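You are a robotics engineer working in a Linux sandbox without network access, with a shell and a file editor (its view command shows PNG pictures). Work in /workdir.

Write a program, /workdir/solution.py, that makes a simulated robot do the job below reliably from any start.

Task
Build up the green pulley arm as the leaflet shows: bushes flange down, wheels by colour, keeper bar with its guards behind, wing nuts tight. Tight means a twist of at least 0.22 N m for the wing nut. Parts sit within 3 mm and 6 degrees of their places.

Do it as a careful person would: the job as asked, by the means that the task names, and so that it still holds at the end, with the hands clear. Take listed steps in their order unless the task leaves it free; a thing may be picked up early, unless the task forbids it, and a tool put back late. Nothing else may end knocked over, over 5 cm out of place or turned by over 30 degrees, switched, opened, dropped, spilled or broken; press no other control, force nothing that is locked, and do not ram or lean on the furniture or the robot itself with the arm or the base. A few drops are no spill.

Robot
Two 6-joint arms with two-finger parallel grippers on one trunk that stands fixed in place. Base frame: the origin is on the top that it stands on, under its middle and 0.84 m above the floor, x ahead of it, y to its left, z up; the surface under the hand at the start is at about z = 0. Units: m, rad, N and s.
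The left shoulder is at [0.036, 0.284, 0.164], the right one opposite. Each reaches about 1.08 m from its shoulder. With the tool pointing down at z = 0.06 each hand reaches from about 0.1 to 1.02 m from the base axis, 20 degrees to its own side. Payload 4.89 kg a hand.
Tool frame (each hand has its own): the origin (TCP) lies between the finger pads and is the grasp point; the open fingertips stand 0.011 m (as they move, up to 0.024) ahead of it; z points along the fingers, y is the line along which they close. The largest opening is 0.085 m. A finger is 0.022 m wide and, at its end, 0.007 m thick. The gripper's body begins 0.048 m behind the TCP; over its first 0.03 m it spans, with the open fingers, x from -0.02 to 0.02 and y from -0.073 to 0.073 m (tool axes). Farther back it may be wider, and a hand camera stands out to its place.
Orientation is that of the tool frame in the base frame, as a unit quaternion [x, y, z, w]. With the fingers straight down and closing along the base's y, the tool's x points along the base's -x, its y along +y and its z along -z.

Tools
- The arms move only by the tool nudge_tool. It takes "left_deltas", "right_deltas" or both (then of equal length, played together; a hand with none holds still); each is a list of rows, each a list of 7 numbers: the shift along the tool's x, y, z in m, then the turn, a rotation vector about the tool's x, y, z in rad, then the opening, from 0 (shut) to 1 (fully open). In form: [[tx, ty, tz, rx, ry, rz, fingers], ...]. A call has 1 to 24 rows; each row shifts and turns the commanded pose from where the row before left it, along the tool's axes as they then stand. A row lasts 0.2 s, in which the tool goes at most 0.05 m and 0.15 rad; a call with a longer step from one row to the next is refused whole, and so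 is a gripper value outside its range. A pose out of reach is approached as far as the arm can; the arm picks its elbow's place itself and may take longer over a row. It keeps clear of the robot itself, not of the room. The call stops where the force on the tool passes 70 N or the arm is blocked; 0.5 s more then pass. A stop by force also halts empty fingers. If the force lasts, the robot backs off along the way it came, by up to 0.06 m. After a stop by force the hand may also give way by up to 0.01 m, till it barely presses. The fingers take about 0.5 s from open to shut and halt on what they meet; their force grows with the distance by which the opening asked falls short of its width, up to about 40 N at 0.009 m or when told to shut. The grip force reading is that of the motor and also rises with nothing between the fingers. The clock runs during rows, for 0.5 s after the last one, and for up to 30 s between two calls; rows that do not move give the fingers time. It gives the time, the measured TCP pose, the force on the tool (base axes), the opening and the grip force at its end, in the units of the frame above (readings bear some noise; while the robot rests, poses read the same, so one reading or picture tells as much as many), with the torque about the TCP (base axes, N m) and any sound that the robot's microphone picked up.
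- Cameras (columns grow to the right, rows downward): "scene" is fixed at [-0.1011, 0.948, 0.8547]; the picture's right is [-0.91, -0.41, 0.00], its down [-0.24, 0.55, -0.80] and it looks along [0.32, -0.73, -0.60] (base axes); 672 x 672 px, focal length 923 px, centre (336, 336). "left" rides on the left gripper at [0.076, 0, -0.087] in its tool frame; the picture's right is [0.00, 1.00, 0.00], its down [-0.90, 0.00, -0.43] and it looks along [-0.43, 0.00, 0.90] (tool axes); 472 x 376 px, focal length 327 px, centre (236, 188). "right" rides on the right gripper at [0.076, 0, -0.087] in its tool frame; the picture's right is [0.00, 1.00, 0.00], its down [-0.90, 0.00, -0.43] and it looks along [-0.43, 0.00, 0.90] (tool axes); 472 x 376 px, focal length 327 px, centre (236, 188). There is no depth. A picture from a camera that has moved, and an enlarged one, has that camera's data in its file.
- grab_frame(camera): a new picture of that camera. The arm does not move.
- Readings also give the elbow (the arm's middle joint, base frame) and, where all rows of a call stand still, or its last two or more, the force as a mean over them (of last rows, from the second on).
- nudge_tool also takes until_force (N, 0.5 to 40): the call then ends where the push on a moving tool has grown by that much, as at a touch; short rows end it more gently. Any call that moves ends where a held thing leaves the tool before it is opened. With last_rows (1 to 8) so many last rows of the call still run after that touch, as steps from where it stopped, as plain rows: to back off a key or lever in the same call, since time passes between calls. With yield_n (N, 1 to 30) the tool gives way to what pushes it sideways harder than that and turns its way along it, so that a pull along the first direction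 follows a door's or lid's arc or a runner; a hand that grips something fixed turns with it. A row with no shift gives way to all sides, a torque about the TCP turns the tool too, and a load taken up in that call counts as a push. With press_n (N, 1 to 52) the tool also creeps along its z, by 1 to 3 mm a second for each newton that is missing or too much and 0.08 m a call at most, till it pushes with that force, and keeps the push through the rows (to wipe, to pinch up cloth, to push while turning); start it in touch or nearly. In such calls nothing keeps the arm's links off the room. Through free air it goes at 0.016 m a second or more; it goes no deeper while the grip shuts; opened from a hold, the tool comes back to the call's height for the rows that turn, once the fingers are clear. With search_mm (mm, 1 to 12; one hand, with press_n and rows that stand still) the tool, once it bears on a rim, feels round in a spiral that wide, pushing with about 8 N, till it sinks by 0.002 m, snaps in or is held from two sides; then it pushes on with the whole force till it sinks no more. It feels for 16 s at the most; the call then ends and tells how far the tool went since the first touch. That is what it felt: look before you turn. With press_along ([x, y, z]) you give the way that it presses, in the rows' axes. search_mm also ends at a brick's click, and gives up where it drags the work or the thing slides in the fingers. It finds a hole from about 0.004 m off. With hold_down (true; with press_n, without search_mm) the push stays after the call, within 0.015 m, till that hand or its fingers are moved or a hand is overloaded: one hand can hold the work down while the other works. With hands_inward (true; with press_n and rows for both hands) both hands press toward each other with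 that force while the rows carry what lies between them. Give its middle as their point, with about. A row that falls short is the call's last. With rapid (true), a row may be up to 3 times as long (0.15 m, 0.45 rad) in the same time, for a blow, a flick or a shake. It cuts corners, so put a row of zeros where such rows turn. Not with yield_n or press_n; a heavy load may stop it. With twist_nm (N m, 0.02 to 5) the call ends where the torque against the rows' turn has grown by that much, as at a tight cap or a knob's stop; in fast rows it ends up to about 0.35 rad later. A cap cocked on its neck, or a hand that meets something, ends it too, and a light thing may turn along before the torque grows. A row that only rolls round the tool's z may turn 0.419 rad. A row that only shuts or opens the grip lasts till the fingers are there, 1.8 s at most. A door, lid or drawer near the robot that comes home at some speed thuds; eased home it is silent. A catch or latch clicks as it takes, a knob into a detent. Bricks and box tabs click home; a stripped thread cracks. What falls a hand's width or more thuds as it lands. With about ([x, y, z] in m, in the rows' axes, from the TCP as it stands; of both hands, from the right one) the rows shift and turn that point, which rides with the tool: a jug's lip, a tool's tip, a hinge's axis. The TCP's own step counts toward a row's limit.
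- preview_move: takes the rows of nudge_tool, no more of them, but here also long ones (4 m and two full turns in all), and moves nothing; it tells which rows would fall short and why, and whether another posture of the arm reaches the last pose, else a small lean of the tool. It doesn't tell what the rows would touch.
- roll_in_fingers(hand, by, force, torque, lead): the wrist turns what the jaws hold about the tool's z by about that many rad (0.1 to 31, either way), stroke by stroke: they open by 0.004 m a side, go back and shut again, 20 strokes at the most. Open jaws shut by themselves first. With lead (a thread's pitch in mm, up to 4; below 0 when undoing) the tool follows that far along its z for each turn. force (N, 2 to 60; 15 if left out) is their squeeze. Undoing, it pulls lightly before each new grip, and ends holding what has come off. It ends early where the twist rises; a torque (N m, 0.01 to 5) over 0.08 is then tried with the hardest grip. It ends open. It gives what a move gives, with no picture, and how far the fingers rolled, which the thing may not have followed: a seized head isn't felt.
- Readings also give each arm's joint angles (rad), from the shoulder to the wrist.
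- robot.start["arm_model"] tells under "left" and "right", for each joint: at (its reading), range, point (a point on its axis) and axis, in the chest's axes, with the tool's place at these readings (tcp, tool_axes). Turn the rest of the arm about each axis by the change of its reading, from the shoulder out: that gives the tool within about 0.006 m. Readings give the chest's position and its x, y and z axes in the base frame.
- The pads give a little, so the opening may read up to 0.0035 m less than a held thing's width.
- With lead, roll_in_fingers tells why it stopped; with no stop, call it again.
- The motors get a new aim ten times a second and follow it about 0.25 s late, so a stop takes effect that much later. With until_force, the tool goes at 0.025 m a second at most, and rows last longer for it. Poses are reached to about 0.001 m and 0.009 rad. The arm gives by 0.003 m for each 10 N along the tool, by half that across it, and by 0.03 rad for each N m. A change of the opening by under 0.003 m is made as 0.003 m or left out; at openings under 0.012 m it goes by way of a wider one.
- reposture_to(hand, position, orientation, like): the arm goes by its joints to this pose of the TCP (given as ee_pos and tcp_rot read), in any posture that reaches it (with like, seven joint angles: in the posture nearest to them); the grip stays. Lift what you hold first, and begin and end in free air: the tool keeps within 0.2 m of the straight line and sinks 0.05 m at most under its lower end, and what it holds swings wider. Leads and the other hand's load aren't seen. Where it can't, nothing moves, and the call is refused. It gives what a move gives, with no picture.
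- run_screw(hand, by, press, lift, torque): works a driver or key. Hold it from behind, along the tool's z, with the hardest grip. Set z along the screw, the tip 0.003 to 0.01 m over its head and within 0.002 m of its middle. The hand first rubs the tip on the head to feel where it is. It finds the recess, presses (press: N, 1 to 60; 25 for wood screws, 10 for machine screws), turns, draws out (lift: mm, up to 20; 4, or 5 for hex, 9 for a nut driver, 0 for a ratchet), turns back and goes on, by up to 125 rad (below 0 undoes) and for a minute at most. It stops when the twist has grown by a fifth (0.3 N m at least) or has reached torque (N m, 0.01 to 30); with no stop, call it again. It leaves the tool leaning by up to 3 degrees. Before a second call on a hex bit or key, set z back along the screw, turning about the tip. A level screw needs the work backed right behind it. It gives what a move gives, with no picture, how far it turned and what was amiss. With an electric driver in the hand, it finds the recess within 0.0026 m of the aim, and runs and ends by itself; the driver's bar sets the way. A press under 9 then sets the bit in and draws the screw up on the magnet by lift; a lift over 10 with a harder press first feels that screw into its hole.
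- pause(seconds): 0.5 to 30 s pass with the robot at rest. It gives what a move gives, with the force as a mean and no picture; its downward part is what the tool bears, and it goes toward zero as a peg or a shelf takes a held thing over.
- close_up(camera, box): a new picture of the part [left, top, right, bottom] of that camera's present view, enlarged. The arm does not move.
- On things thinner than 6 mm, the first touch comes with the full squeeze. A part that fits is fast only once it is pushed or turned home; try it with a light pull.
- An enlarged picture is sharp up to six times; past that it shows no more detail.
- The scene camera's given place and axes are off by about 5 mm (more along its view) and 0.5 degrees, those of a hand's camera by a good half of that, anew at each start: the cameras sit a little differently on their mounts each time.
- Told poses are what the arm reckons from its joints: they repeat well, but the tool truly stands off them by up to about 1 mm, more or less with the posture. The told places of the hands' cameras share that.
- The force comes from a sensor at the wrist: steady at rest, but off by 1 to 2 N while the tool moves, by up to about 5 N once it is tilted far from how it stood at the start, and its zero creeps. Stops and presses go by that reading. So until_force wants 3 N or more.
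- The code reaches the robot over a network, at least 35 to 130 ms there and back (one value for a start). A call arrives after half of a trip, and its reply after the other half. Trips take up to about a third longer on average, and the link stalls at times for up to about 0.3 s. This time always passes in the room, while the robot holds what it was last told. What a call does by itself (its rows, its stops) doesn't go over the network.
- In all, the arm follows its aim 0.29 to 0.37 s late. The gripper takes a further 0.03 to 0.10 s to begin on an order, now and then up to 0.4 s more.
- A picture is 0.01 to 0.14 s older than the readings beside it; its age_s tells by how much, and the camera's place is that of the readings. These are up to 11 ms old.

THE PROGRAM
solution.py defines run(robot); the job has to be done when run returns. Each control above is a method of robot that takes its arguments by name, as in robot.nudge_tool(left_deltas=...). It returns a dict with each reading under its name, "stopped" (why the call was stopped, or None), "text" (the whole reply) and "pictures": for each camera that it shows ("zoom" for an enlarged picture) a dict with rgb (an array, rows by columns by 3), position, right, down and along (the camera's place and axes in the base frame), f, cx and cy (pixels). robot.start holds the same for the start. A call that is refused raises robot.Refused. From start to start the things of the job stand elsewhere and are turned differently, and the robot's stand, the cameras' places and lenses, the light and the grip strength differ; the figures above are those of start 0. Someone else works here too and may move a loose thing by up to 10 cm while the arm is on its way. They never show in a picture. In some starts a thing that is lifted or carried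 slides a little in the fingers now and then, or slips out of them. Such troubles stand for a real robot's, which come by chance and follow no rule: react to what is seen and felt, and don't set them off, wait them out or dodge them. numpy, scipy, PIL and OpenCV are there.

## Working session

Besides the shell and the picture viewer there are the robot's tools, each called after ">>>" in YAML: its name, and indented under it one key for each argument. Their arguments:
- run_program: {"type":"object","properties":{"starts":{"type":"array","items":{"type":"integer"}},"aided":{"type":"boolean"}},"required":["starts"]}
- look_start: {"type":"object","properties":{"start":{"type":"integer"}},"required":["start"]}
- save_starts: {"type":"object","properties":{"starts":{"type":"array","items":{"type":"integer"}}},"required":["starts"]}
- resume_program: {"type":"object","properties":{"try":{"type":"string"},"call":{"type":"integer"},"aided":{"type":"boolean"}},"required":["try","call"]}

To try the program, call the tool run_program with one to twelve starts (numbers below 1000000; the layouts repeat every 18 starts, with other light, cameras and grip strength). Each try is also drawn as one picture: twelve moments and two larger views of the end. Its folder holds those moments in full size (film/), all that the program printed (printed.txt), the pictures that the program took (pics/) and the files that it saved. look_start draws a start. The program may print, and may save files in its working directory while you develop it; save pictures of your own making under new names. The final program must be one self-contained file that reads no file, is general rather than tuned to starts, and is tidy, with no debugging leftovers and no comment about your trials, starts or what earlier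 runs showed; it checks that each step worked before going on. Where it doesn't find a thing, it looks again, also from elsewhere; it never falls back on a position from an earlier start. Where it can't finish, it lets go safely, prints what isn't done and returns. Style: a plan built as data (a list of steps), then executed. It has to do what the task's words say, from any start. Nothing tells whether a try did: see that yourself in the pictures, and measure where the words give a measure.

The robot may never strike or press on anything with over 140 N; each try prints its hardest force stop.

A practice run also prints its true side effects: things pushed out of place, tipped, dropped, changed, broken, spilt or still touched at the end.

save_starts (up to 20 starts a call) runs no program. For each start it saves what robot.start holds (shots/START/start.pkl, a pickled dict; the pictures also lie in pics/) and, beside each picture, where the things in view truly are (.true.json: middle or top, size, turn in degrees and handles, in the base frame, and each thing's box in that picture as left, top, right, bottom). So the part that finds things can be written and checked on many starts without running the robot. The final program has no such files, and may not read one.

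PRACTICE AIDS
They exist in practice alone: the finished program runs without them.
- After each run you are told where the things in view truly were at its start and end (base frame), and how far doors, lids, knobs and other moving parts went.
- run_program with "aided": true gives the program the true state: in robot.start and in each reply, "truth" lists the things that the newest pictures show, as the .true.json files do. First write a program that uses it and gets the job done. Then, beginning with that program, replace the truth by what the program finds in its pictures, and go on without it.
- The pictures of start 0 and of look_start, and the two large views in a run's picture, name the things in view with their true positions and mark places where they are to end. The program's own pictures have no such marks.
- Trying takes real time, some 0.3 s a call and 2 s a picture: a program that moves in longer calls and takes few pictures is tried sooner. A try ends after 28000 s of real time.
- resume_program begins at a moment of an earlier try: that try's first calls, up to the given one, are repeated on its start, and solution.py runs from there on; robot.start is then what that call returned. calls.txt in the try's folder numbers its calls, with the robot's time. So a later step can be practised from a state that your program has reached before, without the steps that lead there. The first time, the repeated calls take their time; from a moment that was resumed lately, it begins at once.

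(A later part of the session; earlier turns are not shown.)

```bash
cd /workdir && cat build.sh && wc -l src/*.py && cat src/a_geom.py src/b_models.py
```

```text
#!/bin/bash
# build.sh [extra dev files]
cd /workdir; cat src/[a-z]_*.py "$@" > solution.py; python3 -c "exec(open('/workdir/solution.py').read().replace(\"open('log.txt', 'w', buffering=1)\",'None'))"
   83 src/a_geom.py
  151 src/b_models.py
  143 src/c_view.py
  186 src/d_find.py
  165 src/e_hand.py
  558 src/f_job.py
   38 src/g_plan.py
 1324 total
"""Builds up the green pulley arm: bushes, wheels, keeper bar and wing nuts.

The right hand does the work and finds everything with its own camera, by fitting
wire models of the parts to the edges in its pictures. Units: m, rad, N.
"""
import math
from contextlib import suppress
from dataclasses import dataclass

import cv2
import numpy as np
from scipy.optimize import least_squares
from scipy.spatial import ConvexHull
from scipy.spatial.transform import Rotation

# ---------------------------------------------------------------- geometry

MM = 0.001
UP = np.array([0.0, 0.0, 1.0])
DOWN = np.diag([-1.0, 1.0, -1.0])  # fingers straight down, closing along the base's y


def turn(vector):
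    return Rotation.from_rotvec(vector).as_matrix()


def turn_vector(matrix):
    return Rotation.from_matrix(matrix).as_rotvec()


def rx(angle):
    return turn([angle, 0, 0])


def ry(angle):
    return turn([0, angle, 0])


def rz(angle):
    return turn([0, 0, angle])


def unit(vectors):
    return vectors / (np.linalg.norm(vectors, axis=-1, keepdims=True) + 1e-12)


def wrap(angle, period=2 * math.pi):
    return (angle + period / 2) % period - period / 2


def heading(vector):
    return math.atan2(vector[1], vector[0])


def level_gap(a, b):
    return float(np.linalg.norm(np.asarray(a)[:2] - np.asarray(b)[:2]))


def at_height(point, z):
    return np.array([point[0], point[1], z])


@dataclass
class Pose:
    p: np.ndarray
    R: np.ndarray

    def __matmul__(self, other):
        return Pose(self.p + self.R @ other.p, self.R @ other.R)

    def inverse(self):
        return Pose(-self.R.T @ self.p, self.R.T)

    def place(self, points):
        return np.asarray(points, float) @ self.R.T + self.p

    def shifted(self, shift):
        return Pose(self.p + shift, self.R)

    @property
    def tilt(self):
        return math.acos(np.clip(self.R[2, 2], -1, 1))


# ---------------------------------------------------------------- wire models

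def circle(radius, z, x=0.0, count=24):
    angles = np.arange(count) * 2 * math.pi / count
    return np.column_stack([x + radius * np.cos(angles), radius * np.sin(angles), np.full(count, z)])


def lathe(*profile, x=0.0):
    """The corners of a convex turned body, from (radius, z) pairs."""
    return np.vstack([circle(radius, z, x) for radius, z in profile])


def block(xs, ys, zs):
    return np.array([(x, y, z) for x in xs for y in ys for z in zs], float)


def face_planes(corners):
    return np.unique(ConvexHull(corners).equations.round(7), axis=0)


def hidden(points, eye, solids):
    """Which points have one of the convex solids between them and the eye."""
    ways = unit(eye - points)
    blocked = np.zeros(len(points), bool)
    for planes in solids:
        depth = points @ planes[:, :3].T + planes[:, 3] + 0.1 * MM
        rate = ways @ planes[:, :3].T
        reach = -depth / np.where(np.abs(rate) < 1e-9, 1e-9, rate)
        enter = np.where(rate < 0, reach, 0).max(axis=1)
        leave = np.where(rate >= 0, reach, np.inf).min(axis=1)
        blocked |= leave > np.maximum(enter, 0)
    return blocked


class Model:
    """A part as convex solids and ring marks (given in mm), and the edges that it shows to an eye."""

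    def __init__(self, solids, rings=(), spacing=1.0):
        self.pieces = [corners * MM for corners in solids]
        self.corners = np.vstack(self.pieces)
        self.solids = [face_planes(corners) for corners in self.pieces]
        rows = []
        for corners in solids:
            hull = ConvexHull(corners)
            for face, neighbours in enumerate(hull.neighbors):
                for k, other in enumerate(neighbours):
                    left, right = hull.equations[[face, other], :3]
                    a, b = corners[np.delete(hull.simplices[face], k)]
                    if other < face or left @ right > 0.999:
                        continue
                    count = max(1, round(np.linalg.norm(b - a) / spacing))
                    for share in (np.arange(count) + 0.5) / count:
                        point = a + share * (b - a)
                        rows.append((point, point, unit(b - a), left, right, left @ right < 0.8))
        for radius, z, face_z, x in rings:
            normal = UP if face_z > 0 else -UP
            for point in circle(radius, z, x, max(16, round(2 * math.pi * radius / spacing))):
                way = unit(np.array([-point[1], point[0] - x, 0]))
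                rows.append((point, at_height(point, face_z), way, normal, normal, True))
        points, probes, self.ways, self.left, self.right, self.sharp = map(np.array, zip(*rows))
        self.points, self.probes = points * MM, probes * MM

    def edges(self, pose, eye, screens=()):
        """Points and directions (base frame) of the edges seen from the eye, past the screens."""
        local_eye = pose.inverse().place(eye)
        sight = local_eye - self.points
        left, right = (sight * self.left).sum(1) > 0, (sight * self.right).sum(1) > 0
        shown = np.flatnonzero((left != right) | (left & self.sharp))
        shown = shown[~hidden(self.probes[shown], local_eye, self.solids)]
        points, ways = pose.place(self.points[shown]), self.ways[shown] @ pose.R.T
        free = ~hidden(points, eye, screens)
        return points[free], ways[free]


def wing(side):
    outline = [(6.4, 10), (6.4, 1.8), (8, 1.8), (12, 3), (19.4, 12), (19.4, 17.8), (18.4, 20), (16.3, 21),
               (13.4, 21), (11.9, 20)]
    return np.array([(side * r, y, z) for r, z in outline for y in (-1.95, 1.95)])


STATIONS = (-120, -40, 40, 120)  # mm along the row of studs, from the wall plate to the free end
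STUD_TOP = 62 * MM

BUSH = Model([lathe((10.5, 0), (11, 0.5), (11, 2.5), (10.5, 3)), lathe((6.8, 3), (6.8, 21.4), (6.25, 22))],
             [(4.9, 22, 22, 0), (4.35, 21.4, 22, 0), (4.9, 0, 0, 0)])
WHEEL = Model([lathe((28, 0.5), (28, 1.3)), lathe((28, 14.6), (27.7, 16))],
              [(r, z, 16, 0) for r, z in ((22.4, 16), (21, 14.1), (13.45, 14.1), (12, 16), (8.1, 16), (7.1, 15))],
              spacing=2.5)
NUT = Model([lathe((8, 0), (8.4, 0.8), (8.4, 9.2), (8, 10)), wing(1), wing(-1)],
            [(4.85, 10, 10, 0), (4.25, 9.4, 10, 0), (4.85, 0, 0, 0)])
BAR = Model([block((-138, 138), (-13, 13), (0, 8))]
            + [block((x - 6, x + 6), (12, 35), (0, 8)) for x in STATIONS]
            + [block((x - 6, x + 6), (31, 35), (-14, 1)) for x in STATIONS],
            [(4.7, 8, 8, x) for x in STATIONS], spacing=3)
STUD_END = Model([lathe((4, -1.2), (2.95, 0))], spacing=0.8)


def stud(x):
    return lathe((4, 24), (4, 62), x=x)


def pulley_arm(wheels, bar):
    """The arm with its first so many wheels on it, and with or without the keeper bar."""
    solids = [block((-210, 150), (-20, 20), (0, 24)), block((-215, -210), (-42, 42), (0, 85))]
    solids += [stud(x) for x in STATIONS] + [lathe((28, 27), (28, 43), x=x) for x in STATIONS[:wheels]]
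    solids += [piece / MM + 46 * UP for piece in BAR.pieces if bar]
    return Model(solids, spacing=4)


@dataclass(frozen=True, eq=False)
class Kind:
    """A kind of part. Heights are taken from its underside, when it stands as it is to be fitted."""
    name: str
    model: Model
    width: float  # between the fingers
    opening: float  # of the fingers round it, before and after the grip
    tips: tuple  # height of the fingertips in the grip: as meant, and at the most
    field: float  # width of a picture that shows it with its surroundings
    seat: float  # height of its underside over the bench once it is home
    press_gap: float  # opening of the fingers when they press it home
    press_face: float  # height of the face that they press on
    standing: tuple = ()  # its poses when it stands on a level surface at the origin
    lying: tuple = ()  # and when it has fallen over
    lying_width: float = 0.0  # between the fingers, when it is taken lying
    lying_grip: float = 0.0  # how far along its axis it is taken then
    length: float = 0.0  # between its two end faces


def resting(model, attitudes, headings, period=2 * math.pi):
    """Poses that rest on the plane z = 0 with their middle over the origin."""
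    poses = []
    for attitude in attitudes:
        for angle in np.arange(headings) * period / headings:
            R = rz(angle) @ attitude
            corners = model.corners @ R.T
            middle = R @ (model.corners.min(0) + model.corners.max(0)) / 2
            poses.append(Pose(-at_height(middle, corners[:, 2].min()), R))
    return tuple(poses)


UPRIGHT, ON_SIDE = np.eye(3), rx(math.pi / 2)
BUSHES = Kind("bush", BUSH, 13.6 * MM, 30 * MM, (6.5 * MM, 16 * MM), 0.10, 24 * MM, 17 * MM, 3 * MM,
              resting(BUSH, [UPRIGHT], 1), resting(BUSH, [rx(0.22) @ ON_SIDE], 30), 13.6 * MM, 16 * MM, 22 * MM)
WHEELS = Kind("wheel", WHEEL, 56 * MM, 68 * MM, (2.5 * MM, 13 * MM), 0.14, 27 * MM, 30 * MM, 16 * MM,
              resting(WHEEL, [UPRIGHT], 1), resting(WHEEL, [ON_SIDE], 24, math.pi), 56 * MM, 8 * MM, 16 * MM)
BARS = Kind("keeper bar", BAR, 26 * MM, 46 * MM, (0.0, 4 * MM), 0.30, 46 * MM, 12 * MM, 8 * MM)
NUTS = Kind("wing nut", NUT, 16.8 * MM, 34 * MM, (2.5 * MM, 6 * MM), 0.11, 54 * MM, 0.0, 0.0,
            resting(NUT, [UPRIGHT], 18, math.pi),
            resting(NUT, [ON_SIDE @ rz(roll) for roll in (0, 0.3, -0.3)], 36), 39 * MM, 18 * MM, 10 * MM)
```

```bash
cd /workdir && cat src/c_view.py src/d_find.py
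```

```text
# ---------------------------------------------------------------- pictures and model fitting

def sample(image, uv):
    """The image's values at the pixel places uv (rows x columns x 2); zero outside."""
    uv = (uv - 0.5).astype(np.float32)
    parts = [cv2.remap(image, uv[i:i + 30000], None, cv2.INTER_LINEAR) for i in range(0, len(uv), 30000)]
    return np.concatenate(parts)


class View:
    """A picture, its camera (x right, y down, z along the view) and its field of edges."""

    def __init__(self, picture, lens):
        axes = np.column_stack([picture["right"], picture["down"], picture["along"]])
        self.told = Pose(np.array(picture["position"], float), axes)
        self.told_f = float(picture["f"])
        self.correct(lens)
        self.rgb = np.asarray(picture["rgb"], np.float32)
        self.centre = np.array([picture["cx"], picture["cy"]], float)
        self.size = np.array(self.rgb.shape[1::-1])
        smooth = cv2.GaussianBlur(np.log(self.rgb + 40), (0, 0), 1.0)
        gx, gy = (cv2.Sobel(smooth, cv2.CV_32F, *order) / 8 for order in ((1, 0), (0, 1)))
        xx, yy, xy = (gx * gx).sum(2), (gy * gy).sum(2), (gx * gy).sum(2)
        self.tensor = np.dstack([xx - yy, 2 * xy, xx + yy])
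        self.faint = 6 * float(np.median(xx + yy)) + 0.008 ** 2

    def correct(self, lens):
        """lens: the camera's shift (3) and turn (3) on its mount, and the share by which its focal length is off."""
        self.camera = self.told @ Pose(lens[:3], turn(lens[3:6]))
        self.f = self.told_f * (1 + lens[6])

    def project(self, points):
        local = (np.asarray(points) - self.camera.p) @ self.camera.R
        return self.centre + self.f * local[..., :2] / np.maximum(local[..., 2:], 1e-3)

    def scale(self, point):
        """Pixels for each metre at a point."""
        return self.f / max((point - self.camera.p) @ self.camera.R[:, 2], 1e-3)

    def shows(self, points, margin=0):
        uv = self.project(points)
        return np.all((uv >= margin) & (uv <= self.size - margin), axis=-1)

    def on_level(self, uv, z):
        """Where the rays through the pixels meet the level plane at height z."""
        uv = np.asarray(uv, float)
        rays = np.concatenate([(uv - self.centre) / self.f, np.ones_like(uv[..., :1])], -1) @ self.camera.R.T
        return self.camera.p + rays * (z - self.camera.p[2]) / rays[..., 2:]

    def normals(self, points, ways):
        along = unit(self.project(points + ways * 1e-4) - self.project(points))
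        return np.column_stack([-along[:, 1], along[:, 0]])

    def edge_field(self, blur):
        """Edge direction as a double angle, of length 1 on a clear edge, spread over blur pixels."""
        field = self.tensor[..., :2] / (self.tensor[..., 2:] + 4 * self.faint)
        return cv2.GaussianBlur(field, (0, 0), blur)

    def edge_offsets(self, uv, normals, reach):
        """How far along its normal the best edge within reach lies from each place, and how clear it is."""
        offsets = np.arange(-math.ceil(reach) - 1, math.ceil(reach) + 2, dtype=float)
        values = sample(self.tensor, uv[:, None] + normals[:, None] * offsets[:, None])
        across = (values[..., :2] * double_angle(normals)[:, None]).sum(2)
        strength = np.sqrt(np.maximum(across + values[..., 2], 0) / 2)
        before, middle, after = strength[:, :-2], strength[:, 1:-1], strength[:, 2:]
        clear = np.maximum(across / (values[..., 2] + self.faint), 0)[:, 1:-1] ** 2
        clear = clear * ((middle >= before) & (middle > after))
        place = offsets[1:-1] + np.clip(0.5 * (before - after) / (before - 2 * middle + after - 1e-9), -0.5, 0.5)
        best = np.argmax(clear * np.sqrt(middle) * np.exp(-1.5 * (place / reach) ** 2), axis=1)
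        rows = np.arange(len(uv))
        return place[rows, best], clear[rows, best]


def double_angle(normals):
    return np.column_stack([normals[:, 0] ** 2 - normals[:, 1] ** 2, 2 * normals[:, 0] * normals[:, 1]])


def level_grid(radius, step):
    line = np.arange(-math.ceil(radius / step), math.ceil(radius / step) + 1) * step
    shifts = np.array([(x, y, 0.0) for x in line for y in line])
    return shifts[np.linalg.norm(shifts, axis=1) <= radius + step / 2]


def search(view, model, poses, shifts, blur, screens=(), keep=3):
    """The best few of the poses, each under the one of the shifts that lays most of its edges on the picture's."""
    field = view.edge_field(max(0.8, blur * view.scale(poses[0].p)))
    found = []
    for pose in poses:
        points, ways = model.edges(pose, view.camera.p, screens)
        if len(points) < 8:
            continue
        some = np.linspace(0, len(points) - 1, min(len(points), 260)).astype(int)
        directions = double_angle(view.normals(points[some], ways[some]))
        values = sample(field, view.project(points[some] + shifts[:, None]))
        scores = np.einsum("spk,pk->s", values, directions) / len(some)
        found.append((scores.max(), pose.shifted(shifts[scores.argmax()])))
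    return [pose for _, pose in sorted(found, key=lambda pair: -pair[0])[:keep]]


@dataclass
class Fit:
    pose: Pose
    score: float  # the share of the model's edges that the picture bears out


def refine(views, model, start, freedom, screens=(), reach=1.5 * MM):
    """Pulls a pose onto the pictures' edges. freedom: how far it may shift along and turn about the base axes."""
    freedom = np.asarray(freedom, float)
    pose, moved, score = start, np.zeros(6), 0.0
    for share in (1, 0.8, 0.6, 0.45, 0.3, 0.2, 0.2, 0.2):
        rows, misses, weights, votes = [], [], [], []
        for view in views:
            points, ways = model.edges(pose, view.camera.p, screens)
            inside = view.shows(points, 3)
            points, ways = points[inside], ways[inside]
            if len(points) < 8:
                continue
            scale = view.scale(points.mean(0))
            span = max(1.5, share * reach * scale)
            uv, normals = view.project(points), view.normals(points, ways)
            offsets, clear = view.edge_offsets(uv, normals, span)
            slopes = np.column_stack([((view.project(points + 1e-5 * axis) - uv) * normals).sum(1) / 1e-5
                                      for axis in np.eye(3)])
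            rows.append(np.hstack([slopes, np.cross(points - pose.p, slopes)]) / span)
            misses.append(offsets / span)
            weights.append(clear / (1 + (2 * offsets / span) ** 2))
            votes.append(np.minimum(1, 1.5 * clear) * (np.abs(offsets) < span))
        if not rows:
            return Fit(start, 0.0)
        slopes, miss, weight = np.vstack(rows) * freedom, np.concatenate(misses), np.concatenate(weights)
        step = np.linalg.solve(slopes.T @ (slopes * weight[:, None]) + np.eye(6), slopes.T @ (weight * miss) - moved)
        moved += step
        pose = Pose(start.p + (moved * freedom)[:3], turn((moved * freedom)[3:]) @ start.R)
        score = float(np.concatenate(votes).mean())
    return Fit(pose, score)


def fit(view, model, poses, shifts, freedom, blur=0.5 * MM, screens=(), keep=3):
    fits = [refine([view], model, pose, freedom, screens, 3 * blur)
            for pose in search(view, model, poses, shifts, blur, screens, keep)]
    return max(fits, key=lambda found: found.score, default=Fit(poses[0], 0.0))


# ---------------------------------------------------------------- where parts may be, in a wide picture

FAINT, LIKELY, CLEAR, SURE = 0.38, 0.5, 0.62, 0.68  # scores of a fit


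def tints(rgb):
    """Redness, blueness and brightness, each as a logarithm."""
    logs = np.log(rgb + 12)
    return logs[..., 0] - logs[..., 1], logs[..., 2] - logs[..., :2].mean(-1), logs.mean(-1)


class TopView:
    """A wide picture redrawn as seen from straight above, on the level plane at height z."""

    CELL = 1.5 * MM

    def __init__(self, view, z, screens):
        self.view = view
        middle = view.on_level(view.size * [0.5, 0.4], z)
        xs, ys = np.mgrid[-0.28:0.28:self.CELL, -0.45:0.45:self.CELL]
        self.points = middle + np.dstack([xs, ys, np.zeros_like(xs)])
        self.uv = view.project(self.points)
        covered = hidden(self.points.reshape(-1, 3), view.camera.p, screens).reshape(xs.shape)
        self.valid = view.shows(self.points, 2) & ~covered
        self.red, self.blue, self.bright = tints(sample(view.rgb, self.uv))

    def blur(self, image, size):
        return cv2.GaussianBlur(np.asarray(image * self.valid, np.float32), (0, 0), size / self.CELL)

    def contrast(self, image):
        """How the image differs from the surface round about."""
        filled = np.where(self.valid, image, np.median(image[self.valid]))
        coded = np.clip((filled - np.median(filled)) * 100 + 128, 0, 255).astype(np.uint8)
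        return (coded.astype(np.float32) - cv2.medianBlur(coded, 61)) / 100

    def peaks(self, image, apart, count):
        image = np.where(self.valid, image, -1).astype(np.float32)
        window = np.ones((2 * round(apart / self.CELL) + 1,) * 2, np.uint8)
        rows, columns = np.nonzero((image == cv2.dilate(image, window)) & (image > 0.2 * image.max()))
        order = np.argsort(-image[rows, columns])[:count]
        return list(self.points[rows[order], columns[order]])

    def strips(self, mask, length):
        """The middles, headings and lengths of the patches of the mask that may be part of a thing that long."""
        mask = cv2.morphologyEx((mask & self.valid).astype(np.uint8), cv2.MORPH_OPEN, np.ones((5, 5), np.uint8))
        count, labels = cv2.connectedComponents(mask)
        found = []
        for label in range(1, count):
            points = self.points[labels == label]
            if len(points) > 500:
                way = np.linalg.svd(points - points.mean(0), full_matrices=False)[2][0]
                along = (points - points.mean(0)) @ way
                if 0.4 * length < np.ptp(along) < 1.4 * length:
                    found.append((points.mean(0) + way * (along.min() + along.max()) / 2, heading(way), np.ptp(along)))
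        return found

    def small_things(self, tinted, count):
        """Spots with that tint and with edges running in all directions."""
        tensor = sample(self.view.tensor, self.uv)
        tensor = tensor / (tensor[..., 2:] + 4 * self.view.faint)
        a, b, total = (self.blur(tensor[..., k], 7 * MM) for k in range(3))
        tinted = np.clip(tinted, 0, 1)
        spot = np.maximum(self.blur(tinted, 6 * MM) - self.blur(tinted, 20 * MM), 0)
        return self.peaks((total - np.hypot(a, b)) * spot, 15 * MM, count)

    def green(self):
        return self.blur(self.red, 3 * MM) < -0.1

    def black(self):
        return (self.contrast(self.bright) < -0.35) & (np.abs(self.red) < 0.17) & (np.abs(self.blue) < 0.25)

    def bushes(self):
        return self.small_things((-self.contrast(self.blue) - 0.1) / 0.3 * (self.contrast(self.red) > -0.05), 12)

    def nuts(self):
        return self.small_things(self.contrast(self.blue) / 0.15 * (np.abs(self.red - 0.02) < 0.15), 24)

    def wheels(self):
        ring = np.vstack([circle(radius * MM, 0, count=32) for radius in (7.5, 12.7, 21.7, 28, 28)])
        tensor = sample(self.view.edge_field(0.6), self.uv)
        middle = self.view.on_level(self.view.size * [0.5, 0.4], 0)
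        directions = double_angle(self.view.normals(middle + ring, np.cross(UP, unit(ring))))
        kernels = np.zeros((2, 41, 41), np.float32)
        rows, columns = (ring[:, :2] / self.CELL + 20).round().astype(int).T
        for k in range(2):
            np.add.at(kernels[k], (rows, columns), directions[:, k])
        return self.peaks(sum(cv2.filter2D(tensor[..., k], -1, kernels[k]) for k in range(2)), 25 * MM, 8)


def recognise(view, kind, point, radius):
    """The part of that kind, standing or lying on the bench, within the radius of the point."""
    blur = max(0.6 * MM, 2 / view.scale(point))
    shifts = level_grid(radius, 1.5 * blur)
    floor = at_height(point, 3 * MM)
    best = fit(view, kind.model, [pose.shifted(floor) for pose in kind.standing], shifts,
               [0.01, 0.01, kind.width / 7, 0, 0, 0.1], blur)
    if best.score < SURE:
        lying = fit(view, kind.model, [pose.shifted(floor) for pose in kind.lying], shifts,
                    [0.01, 0.01, 0.002, 0.1, 0.1, 0.1], blur, keep=6)
        best = max(best, lying, key=lambda found: found.score)
    if kind is not WHEELS and best.score > LIKELY and is_brass(view, kind.model, best.pose) != (kind is BUSHES):
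        return Fit(best.pose, 0.0)
    return best


def recognise_strip(top, mask, model, floor):
    """A long thing that lies level at that height, by the patches of its colour."""
    low, high = model.corners[:, 0].min(), model.corners[:, 0].max()
    best = Fit(None, 0.0)
    for centre, angle, length in top.strips(mask, high - low):
        slack = abs(high - low - length) / 2 + 0.045
        shifts = np.mgrid[-slack:slack:1.5 * MM, -0.02:0.02:1.5 * MM, 0:1].reshape(3, -1).T @ rz(angle).T
        attitudes = [rz(angle + flip + 0.015 * k) for flip in (0, math.pi) for k in range(-4, 5)]
        poses = [Pose(at_height(centre, floor) - R[:, 0] * (low + high) / 2, R) for R in attitudes]
        found = fit(top.view, model, poses, shifts, [0.01, 0.01, 0.002, 0, 0, 0.05], 1.2 * MM, keep=6)
        best = max(best, found, key=lambda one: one.score)
    return best


def outline_mask(view, model, pose):
    mask = np.zeros(view.rgb.shape[:2], np.uint8)
    for corners in model.pieces:
        cv2.fillConvexPoly(mask, cv2.convexHull(view.project(pose.place(corners)).round().astype(np.int32)), 1)
    return mask


def is_brass(view, model, pose):
    blue = tints(view.rgb)[1]
    return np.median(blue[outline_mask(view, model, pose) > 0]) < min(np.median(blue), -0.35)


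def clutter(view, model, pose, places):
    """For each set of points beside a part, how many sharp edges of other things the picture shows there."""
    energy = view.tensor[..., 2]
    edges = energy / (energy + 10 * view.faint + 0.03 ** 2)
    edges[cv2.dilate(outline_mask(view, model, pose), np.ones((9, 9), np.uint8)) > 0] = 0
    edges = cv2.GaussianBlur(edges ** 2, (0, 0), 3)
    return [float(sample(edges, view.project(points)[None]).mean()) for points in places]


def wheel_colour(view, pose):
    face = pose.place(np.vstack([circle(radius * MM, 16 * MM) for radius in (16, 19, 25)]))
    red, blue, _ = (np.median(tint) for tint in tints(sample(view.rgb, view.project(face)[None])))
    surroundings = np.median(tints(view.rgb[::4, ::4])[1])
    if red > 0.35:
        return "red"
    if red < -0.11 and blue > 0.1:
        return "blue"
    return "yellow" if blue < min(0.6 * surroundings, -0.1) else "white"


def wheel_orders(rgb):
    """What each drawing of the finished arm in a picture shows: the wheels' colours from the wall plate on."""
    red, blue, bright = tints(cv2.GaussianBlur(rgb, (0, 0), 0.7))
    paper = bright >= np.percentile(bright, 70)
    red, blue, bright = (tint - np.median(tint[paper]) for tint in (red, blue, bright))
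    inks = {"red": red > 0.55, "blue": (blue > 0.35) & (red < -0.12),
            "yellow": (blue < -0.55) & (red > -0.05) & (red < 0.35) & (bright > -1.0)}
    drawn = (bright < -0.6) | inks["yellow"]
    count, labels, boxes, _ = cv2.connectedComponentsWithStats(
        cv2.morphologyEx(drawn.astype(np.uint8), cv2.MORPH_CLOSE, np.ones((3, 3), np.uint8)))
    orders = []
    for label in range(1, count):
        left, top, width, height, area = boxes[label]
        cut_off = min(left, top) == 0 or left + width == rgb.shape[1] or top + height == rgb.shape[0]
        drawing = labels == label
        if cut_off or area < 500 or np.median(bright[drawing]) > -0.8:
            continue
        if any((ink & drawing).sum() < 0.01 * area for ink in inks.values()):
            continue
        pixels = np.argwhere(drawing)
        along, across = (pixels @ np.linalg.svd(pixels - pixels.mean(0), full_matrices=False)[2].T).T
        along = (along - along.min()) / np.ptp(along)
        if np.ptp(across[along > 0.88]) > np.ptp(across[along < 0.12]):
            along = 1 - along
        stations = (np.array(STATIONS) + 215) / 365
        order = ["white"] * 4
        for colour, ink in inks.items():
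            misses = np.abs(stations - np.median(along[ink[drawing]]))
            if misses.min() < 0.07:
                order[misses.argmin()] = colour
        if len(set(order)) == 4:
            orders.append(tuple(order))
    return orders
```

```bash
cd /workdir && cat src/e_hand.py src/g_plan.py dev/hooks.py dev/x5.py
```

```text
# ---------------------------------------------------------------- the hand

FULL_OPENING = 0.085
ROW_SHIFT, ROW_TURN, ROW_ROLL = 0.045, 0.14, 0.41  # the most that one row is to go
ROLL_RANGE = 2.95  # of the wrist's last joint, either way


class Setback(Exception):
    """Something did not go as meant; the step may be tried again."""


class HemmedIn(Setback):
    """The fingers cannot get down beside a part."""


def fingertips(opening):
    """How far the fingertips stand ahead of the TCP."""
    return MM * np.interp(opening / MM, [0, 12, 25, 39, 56, 64, 85], [24.1, 24.5, 24, 22.7, 19.8, 17.9, 11.3])


def pointing(yaw, lean=(0, 0, 0)):
    """The fingers down, turned by yaw about the vertical and then leant by a level rotation vector."""
    return turn(lean) @ rz(yaw) @ DOWN


def lean_and_yaw(R):
    axis = np.cross(-UP, R[:, 2])
    lean = unit(axis) * math.atan2(np.linalg.norm(axis), -R[2, 2])
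    return lean, heading(-turn(lean).T @ R[:, 0])


class Hand:
    """One arm with its gripper and camera."""

    def __init__(self, robot, side):
        self.robot, self.side, self.reading = robot, side, robot.start
        self.sense = 1 if side == "left" else -1
        model = robot.start["arm_model"][side]
        self.swivel = np.add(model["point"][0], robot.start["chest position"])  # on the first joint's axis
        self.offset = np.subtract(model["tcp"], model["point"][0]) @ model["axis"][1]  # of the tool, to the left
        self.opening = min(self.width, FULL_OPENING)
        self.lens = np.zeros(7)
        first = View(robot.start["pictures"][side], self.lens)
        self.mount, self.f, self.size = self.pose.inverse() @ first.told, first.f, first.size

    def read(self, name):
        return np.array(self.reading[f"{self.side}_{name}"], float)

    @property
    def pose(self):
        return Pose(self.read("ee_pos"), Rotation.from_quat(self.read("tcp_rot")).as_matrix())

    @property
    def width(self):
        return float(self.read("width"))

    @property
    def roll(self):
        """The wrist's last joint, counted as the yaw is."""
        return self.sense * float(self.read("joint angles")[6])

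    @property
    def push(self):
        """The force with which the hand bears down."""
        return float(self.read("contact_force")[2])

    @property
    def twist(self):
        """The torque with which the hand turns a thing clockwise, as seen from above."""
        return float(self.read("torque")[2])

    @property
    def tip_height(self):
        return self.pose.place([0, 0, fingertips(self.width)])[2]

    def bearing(self, point):
        """The yaw at which the wrist's last joint is mid-range, with the fingers down over the point."""
        return heading(point - self.swivel) - math.asin(np.clip(self.offset / level_gap(point, self.swivel), -1, 1))

    def row(self, shift=(0, 0, 0), rotation=(0, 0, 0)):
        return [float(value) for value in (*shift, *rotation, self.opening / FULL_OPENING)]

    def rows_to(self, target, pace=ROW_SHIFT):
        """Rows from the present pose to the target, turning the way that the wrist has room for."""
        ends = []
        for pose in (self.pose, target):
            lean, yaw = lean_and_yaw(pose.R)
            bearing = self.bearing(pose.p)
            ends.append(np.array([*pose.p, *lean, bearing + wrap(yaw - bearing)]))
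        way = ends[1] - ends[0]
        count = math.ceil(max(np.linalg.norm(way[:3]) / pace, np.linalg.norm(way[3:]) / (0.9 * ROW_TURN), 1))
        poses = [Pose(state[:3], pointing(state[6], state[3:6])) for state in np.linspace(*ends, count + 1)]
        steps = [a.inverse() @ b for a, b in zip(poses, poses[1:])]
        return [self.row(step.p, turn_vector(step.R)) for step in steps]

    def send(self, rows, **options):
        """Plays the rows, and returns why they were stopped, if they were."""
        for first in range(0, len(rows), 24):
            self.reading = self.robot.nudge_tool(**{f"{self.side}_deltas": rows[first:first + 24]}, **options)
            if self.reading["stopped"]:
                return self.reading["stopped"]
        return None

    def move(self, target, pace=ROW_SHIFT, rest=0):
        """A move through free air; rest: how many rows the hand then stands still for."""
        start = self.pose
        for _ in range(3):
            stop = self.send(self.rows_to(target, pace) + [self.row()] * rest)
            if not stop and np.linalg.norm(self.pose.p - target.p) < 0.02:
                return
            if stop and "left the tool" not in stop:
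                self.send(self.rows_to(start, pace)[:2])
                break
        raise Setback(f"the {self.side} hand did not get through: {stop or 'out of reach'}")

    def rise(self, z, pace=ROW_SHIFT):
        if self.pose.p[2] < z - 5 * MM:
            self.move(Pose(at_height(self.pose.p, z), self.pose.R), pace)

    def align(self, target):
        """Comes down on the target in short steps, each of which takes out what the last one missed by."""
        for above in (5 * MM, 2.5 * MM, 0, 0, 0):
            self.move(target.shifted(above * UP), rest=1)
            miss = self.pose.inverse() @ target
            if not above and np.linalg.norm(miss.p[:2]) < 0.35 * MM and np.linalg.norm(turn_vector(miss.R)) < 0.005:
                return

    def shift(self, shift, pace, rest=0):
        """A short step that may end in touch, where the arm gives."""
        self.send(self.rows_to(self.pose.shifted(shift), pace) + [self.row()] * rest)

    def feel(self, shift, force, pace):
        """Shifts the hand until it meets that force, and tells whether it did."""
        stop = self.send(self.rows_to(self.pose.shifted(shift), pace), until_force=force)
        return bool(stop) and "left the tool" not in stop

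    def set_jaws(self, opening):
        self.opening = opening
        self.send([self.row()])

    def roll_rows(self, angle, pace=ROW_ROLL):
        count = max(1, math.ceil(abs(angle) / pace))
        return [self.row(rotation=(0, 0, angle / count))] * count

    def fingers(self):
        """The fingers, as solids that hide what lies behind them."""
        half, ahead = self.width / 2, fingertips(self.width)
        return [face_planes(self.pose.place(block((-0.0115, 0.0115), (side * half, side * (half + 0.02)),
                                                  (-0.05, ahead + 0.5 * MM)))) for side in (1, -1)]

    def look(self):
        return View(self.robot.grab_frame(camera=self.side)["pictures"][self.side], self.lens)

    def enlarge(self, centre, width):
        box = self.size * np.clip(width / self.size[0], 1 / 6, 1)
        corner = np.clip(centre - box / 2, 0, self.size - box)
        reply = self.robot.close_up(camera=self.side, box=[int(round(v)) for v in (*corner, *(corner + box))])
        return View(reply["pictures"]["zoom"], self.lens)

    def look_at(self, point, field):
        """An enlarged picture round the point, field metres wide there."""
        local = (self.pose @ self.mount @ Pose(self.lens[:3], turn(self.lens[3:6]))).inverse().place(point)
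        return self.enlarge(self.size / 2 + self.f * local[:2] / local[2], self.f * field / local[2])


# ---------------------------------------------------------------- the plan

ATTEMPTS = 6
STUDS = range(len(STATIONS))
PLAN = [
    ("lift the hands clear", Job.clear_hands, ()),
    ("find the pulley arm", Job.find_arm, ()),
    ("read the wheels' order from the leaflet", Job.read_leaflet, ()),
    ("find the wheels", Job.take_stock, ()),
    ("calibrate the camera", Job.calibrate, ()),
    ("measure the pulley arm", Job.find_arm, ()),
    *[(f"fit the bush on stud {i + 1}", Job.fit_part, (BUSHES, i)) for i in STUDS],
    *[(f"fit the wheel on stud {i + 1}", Job.fit_part, (WHEELS, i)) for i in STUDS],
    ("fit the keeper bar", Job.fit_part, (BARS, 1)),
    *[(f"screw the wing nut tight on stud {i + 1}", Job.fit_nut, (i,)) for i in STUDS],
    ("take the hand away", Job.withdraw, ()),
]


def run(robot):
    job = Job(robot)
    troubles = (Setback, robot.Refused)
    for index, (name, action, arguments) in enumerate(PLAN):
        for _ in range(ATTEMPTS):
            try:
                action(job, *arguments)
                break
            except troubles as trouble:
                print(f"{name}: {trouble}")
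                with suppress(*troubles):
                    job.let_go()
        else:
            with suppress(*troubles):
                job.withdraw()
            print("Not done:", "; ".join(step[0] for step in PLAN[index:]))
            return
    print("The pulley arm is built up.")


# ================= development hooks =================
import pickle as _pk, traceback as _tb, time as _tm
np.set_printoptions(suppress=True, linewidth=250, precision=1)
_log = open('log.txt', 'w', buffering=1); _fits = []; _TR = {}; _S = {'n': 0, 't': 0, 'truth': None}
def _w(*a): print(f"{_S['t']:6.1f} #{_S['n']}", *a, file=_log)
_NAMES = {id(v): k for k, v in list(globals().items()) if isinstance(v, Model)}
class _Robot:
    def __init__(s, r): s._r = r; s.start = r.start; s.Refused = r.Refused
    def __getattr__(s, name):
        def call(**kw):
            out = getattr(s._r, name)(**kw); _S['n'] += 1; _S['t'] = out.get('time_s', _S['t'])
            if out.get('truth'): _S['truth'] = _TR[_S['n']] = out['truth']
            for p in out.get('pictures', {}).values(): p['n'] = _S['n']
            if 'right_ee_pos' in out and 'left_deltas' not in kw:
                R = Rotation.from_quat(out['right_tcp_rot']).as_matrix(); lean, yaw = lean_and_yaw(R)
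                import inspect
                who = [f.function for f in inspect.stack()[1:7] if f.function not in ('send', 'run', '_run')][:3]
                snd = [l for l in out['text'].split('\n') if any(k in l for k in ('sound', 'heard', 'thud', 'crack', 'click'))]
                _w('/'.join(who), {k: v for k, v in kw.items() if k not in ('right_deltas', 'about', 'seconds')} or '', 'p', np.array(out['right_ee_pos']) * 1000,
                   f"ln {np.degrees(lean[:2])} yw {math.degrees(yaw):.1f} j {out['right_joint angles'][6]:.2f} F", out['right_contact_force'], 'Tz', out['right_torque'][2], f"w {out['right_width']*1000:.1f}", (out['stopped'] or '')[:75], *snd)
            return out
        return call
_vi = View.__init__
def _vinit(s, picture, lens): _vi(s, picture, lens); s.n = picture.get('n', 0); s.lens = lens
View.__init__ = _vinit
_fit = fit
def fit(view, model, poses, shifts, freedom, blur=0.5 * MM, screens=(), keep=3):
    import inspect
    f = _fit(view, model, poses, shifts, freedom, blur, screens, keep)
    who = '/'.join(x.function for x in inspect.stack()[1:3])
    _fits.append((view.n, _NAMES.get(id(model), "ARM"), f.pose.p, f.pose.R, f.score, view.lens, list(screens), who))
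    _w('  FIT', who, _NAMES.get(id(model), "ARM"), f'{f.score:.2f}', f.pose.p * 1000, f'tilt {math.degrees(f.pose.tilt):.1f} hd {math.degrees(heading(f.pose.R[:, 0])):.1f}')
    return f
def _wrapm(name):
    f = getattr(Job, name)
    def g(s, *a, **k):
        r = f(s, *a, **k)
        if name == 'measure_held': _w('  HELD', r.p * 1000, np.degrees(turn_vector(r.R @ DOWN))[:2] if 0 else np.degrees(r.R[:2, 2]))
        if name == 'grip_yaw': _w('  YAW', round(math.degrees(r)))
        return r
    setattr(Job, name, g)
for _n in ('measure_held', 'grip_yaw'): _wrapm(_n)
_print = print
def print(*a, **k):
    if 'file' not in k: _w('!!', *a); a = (f"[{_S['t']:.0f}s #{_S['n']}]", *a)
    _print(*a, **k)
def _step(name, action):
    def g(job, *a):
        _w('== STEP', name); _S['job'] = job; action(job, *a)
        if action is Job.calibrate: _w('LENS', job.hand.lens * 1000)
        if action is Job.read_leaflet: _w('COLOURS', job.colours)
    return g
PLAN = [(n, _step(n, a), r) for n, a, r in PLAN]
_run = run
def run(robot):
    t0 = _tm.process_time()
    try: _run(_Robot(robot))
    except Exception: _tb.print_exc(); _tb.print_exc(file=_log)
    _pk.dump(_fits, open('fits.pkl', 'wb')); _pk.dump(_TR, open('truth.pkl', 'wb')); _print('time', _S['t'], 'cpu', round(_tm.process_time() - t0))

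# ---- dev: injected drops
import random as _rnd
_R = _rnd.Random(); _D = {'armed': None, 'done': set()}
_send = Hand.send
def _dsend(s, rows, **o):
    job = _S.get('job')
    if _D['armed'] is not None and job and job.held and job.held[2] is not None and not o and s is job.hand:
        if _D['armed'] == 0:
            _D['armed'] = None
            moving = max(1, sum(any(abs(v) > 1e-6 for v in r[:6]) for r in rows)); k = _R.randrange(moving); g = min(1, (s.width + 0.008) / FULL_OPENING)
            rows = [r[:6] + [g] if i >= k else r for i, r in enumerate(rows[:19])] + [[0] * 6 + [g]] * 2 + [[0] * 7] * 3
            _w('DROP', job.held[0].name, 'row', k, 'of', moving)
        else: _D['armed'] -= 1
    return _send(s, rows, **o)
Hand.send = _dsend
_fetch = Job.fetch
def _dfetch(s, kind, station):
    if (kind, station) not in _D['done'] and (kind is BARS or station in (1, 3)):
        _D['done'].add((kind, station)); _D['armed'] = _R.choice([0, 1, 1, 2, 2, 2, 3])
    return _fetch(s, kind, station)
Job.fetch = _dfetch
def _fit_nut(s, station):
    if s.resume(NUTS, station) is None:
        s.fetch(NUTS, station); s.start_thread(station); s.hand.rise(TRAVEL)
PLAN = [(n, _step(n, _fit_nut) if 'nut' in n else a, r) for n, a, r in PLAN]
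def _run(robot):
    _R.seed(int(abs(robot.start['right_ee_pos'][0]) * 1e5)); job = Job(robot); troubles = (Setback, robot.Refused)
    for name, action, arguments in PLAN:
        for _ in range(4):
            try: action(job, *arguments); break
            except troubles as trouble:
                print(f"{name}: {str(trouble)[:90]}")
                with suppress(*troubles): job.let_go()
        else: print('FAILED', name)
```

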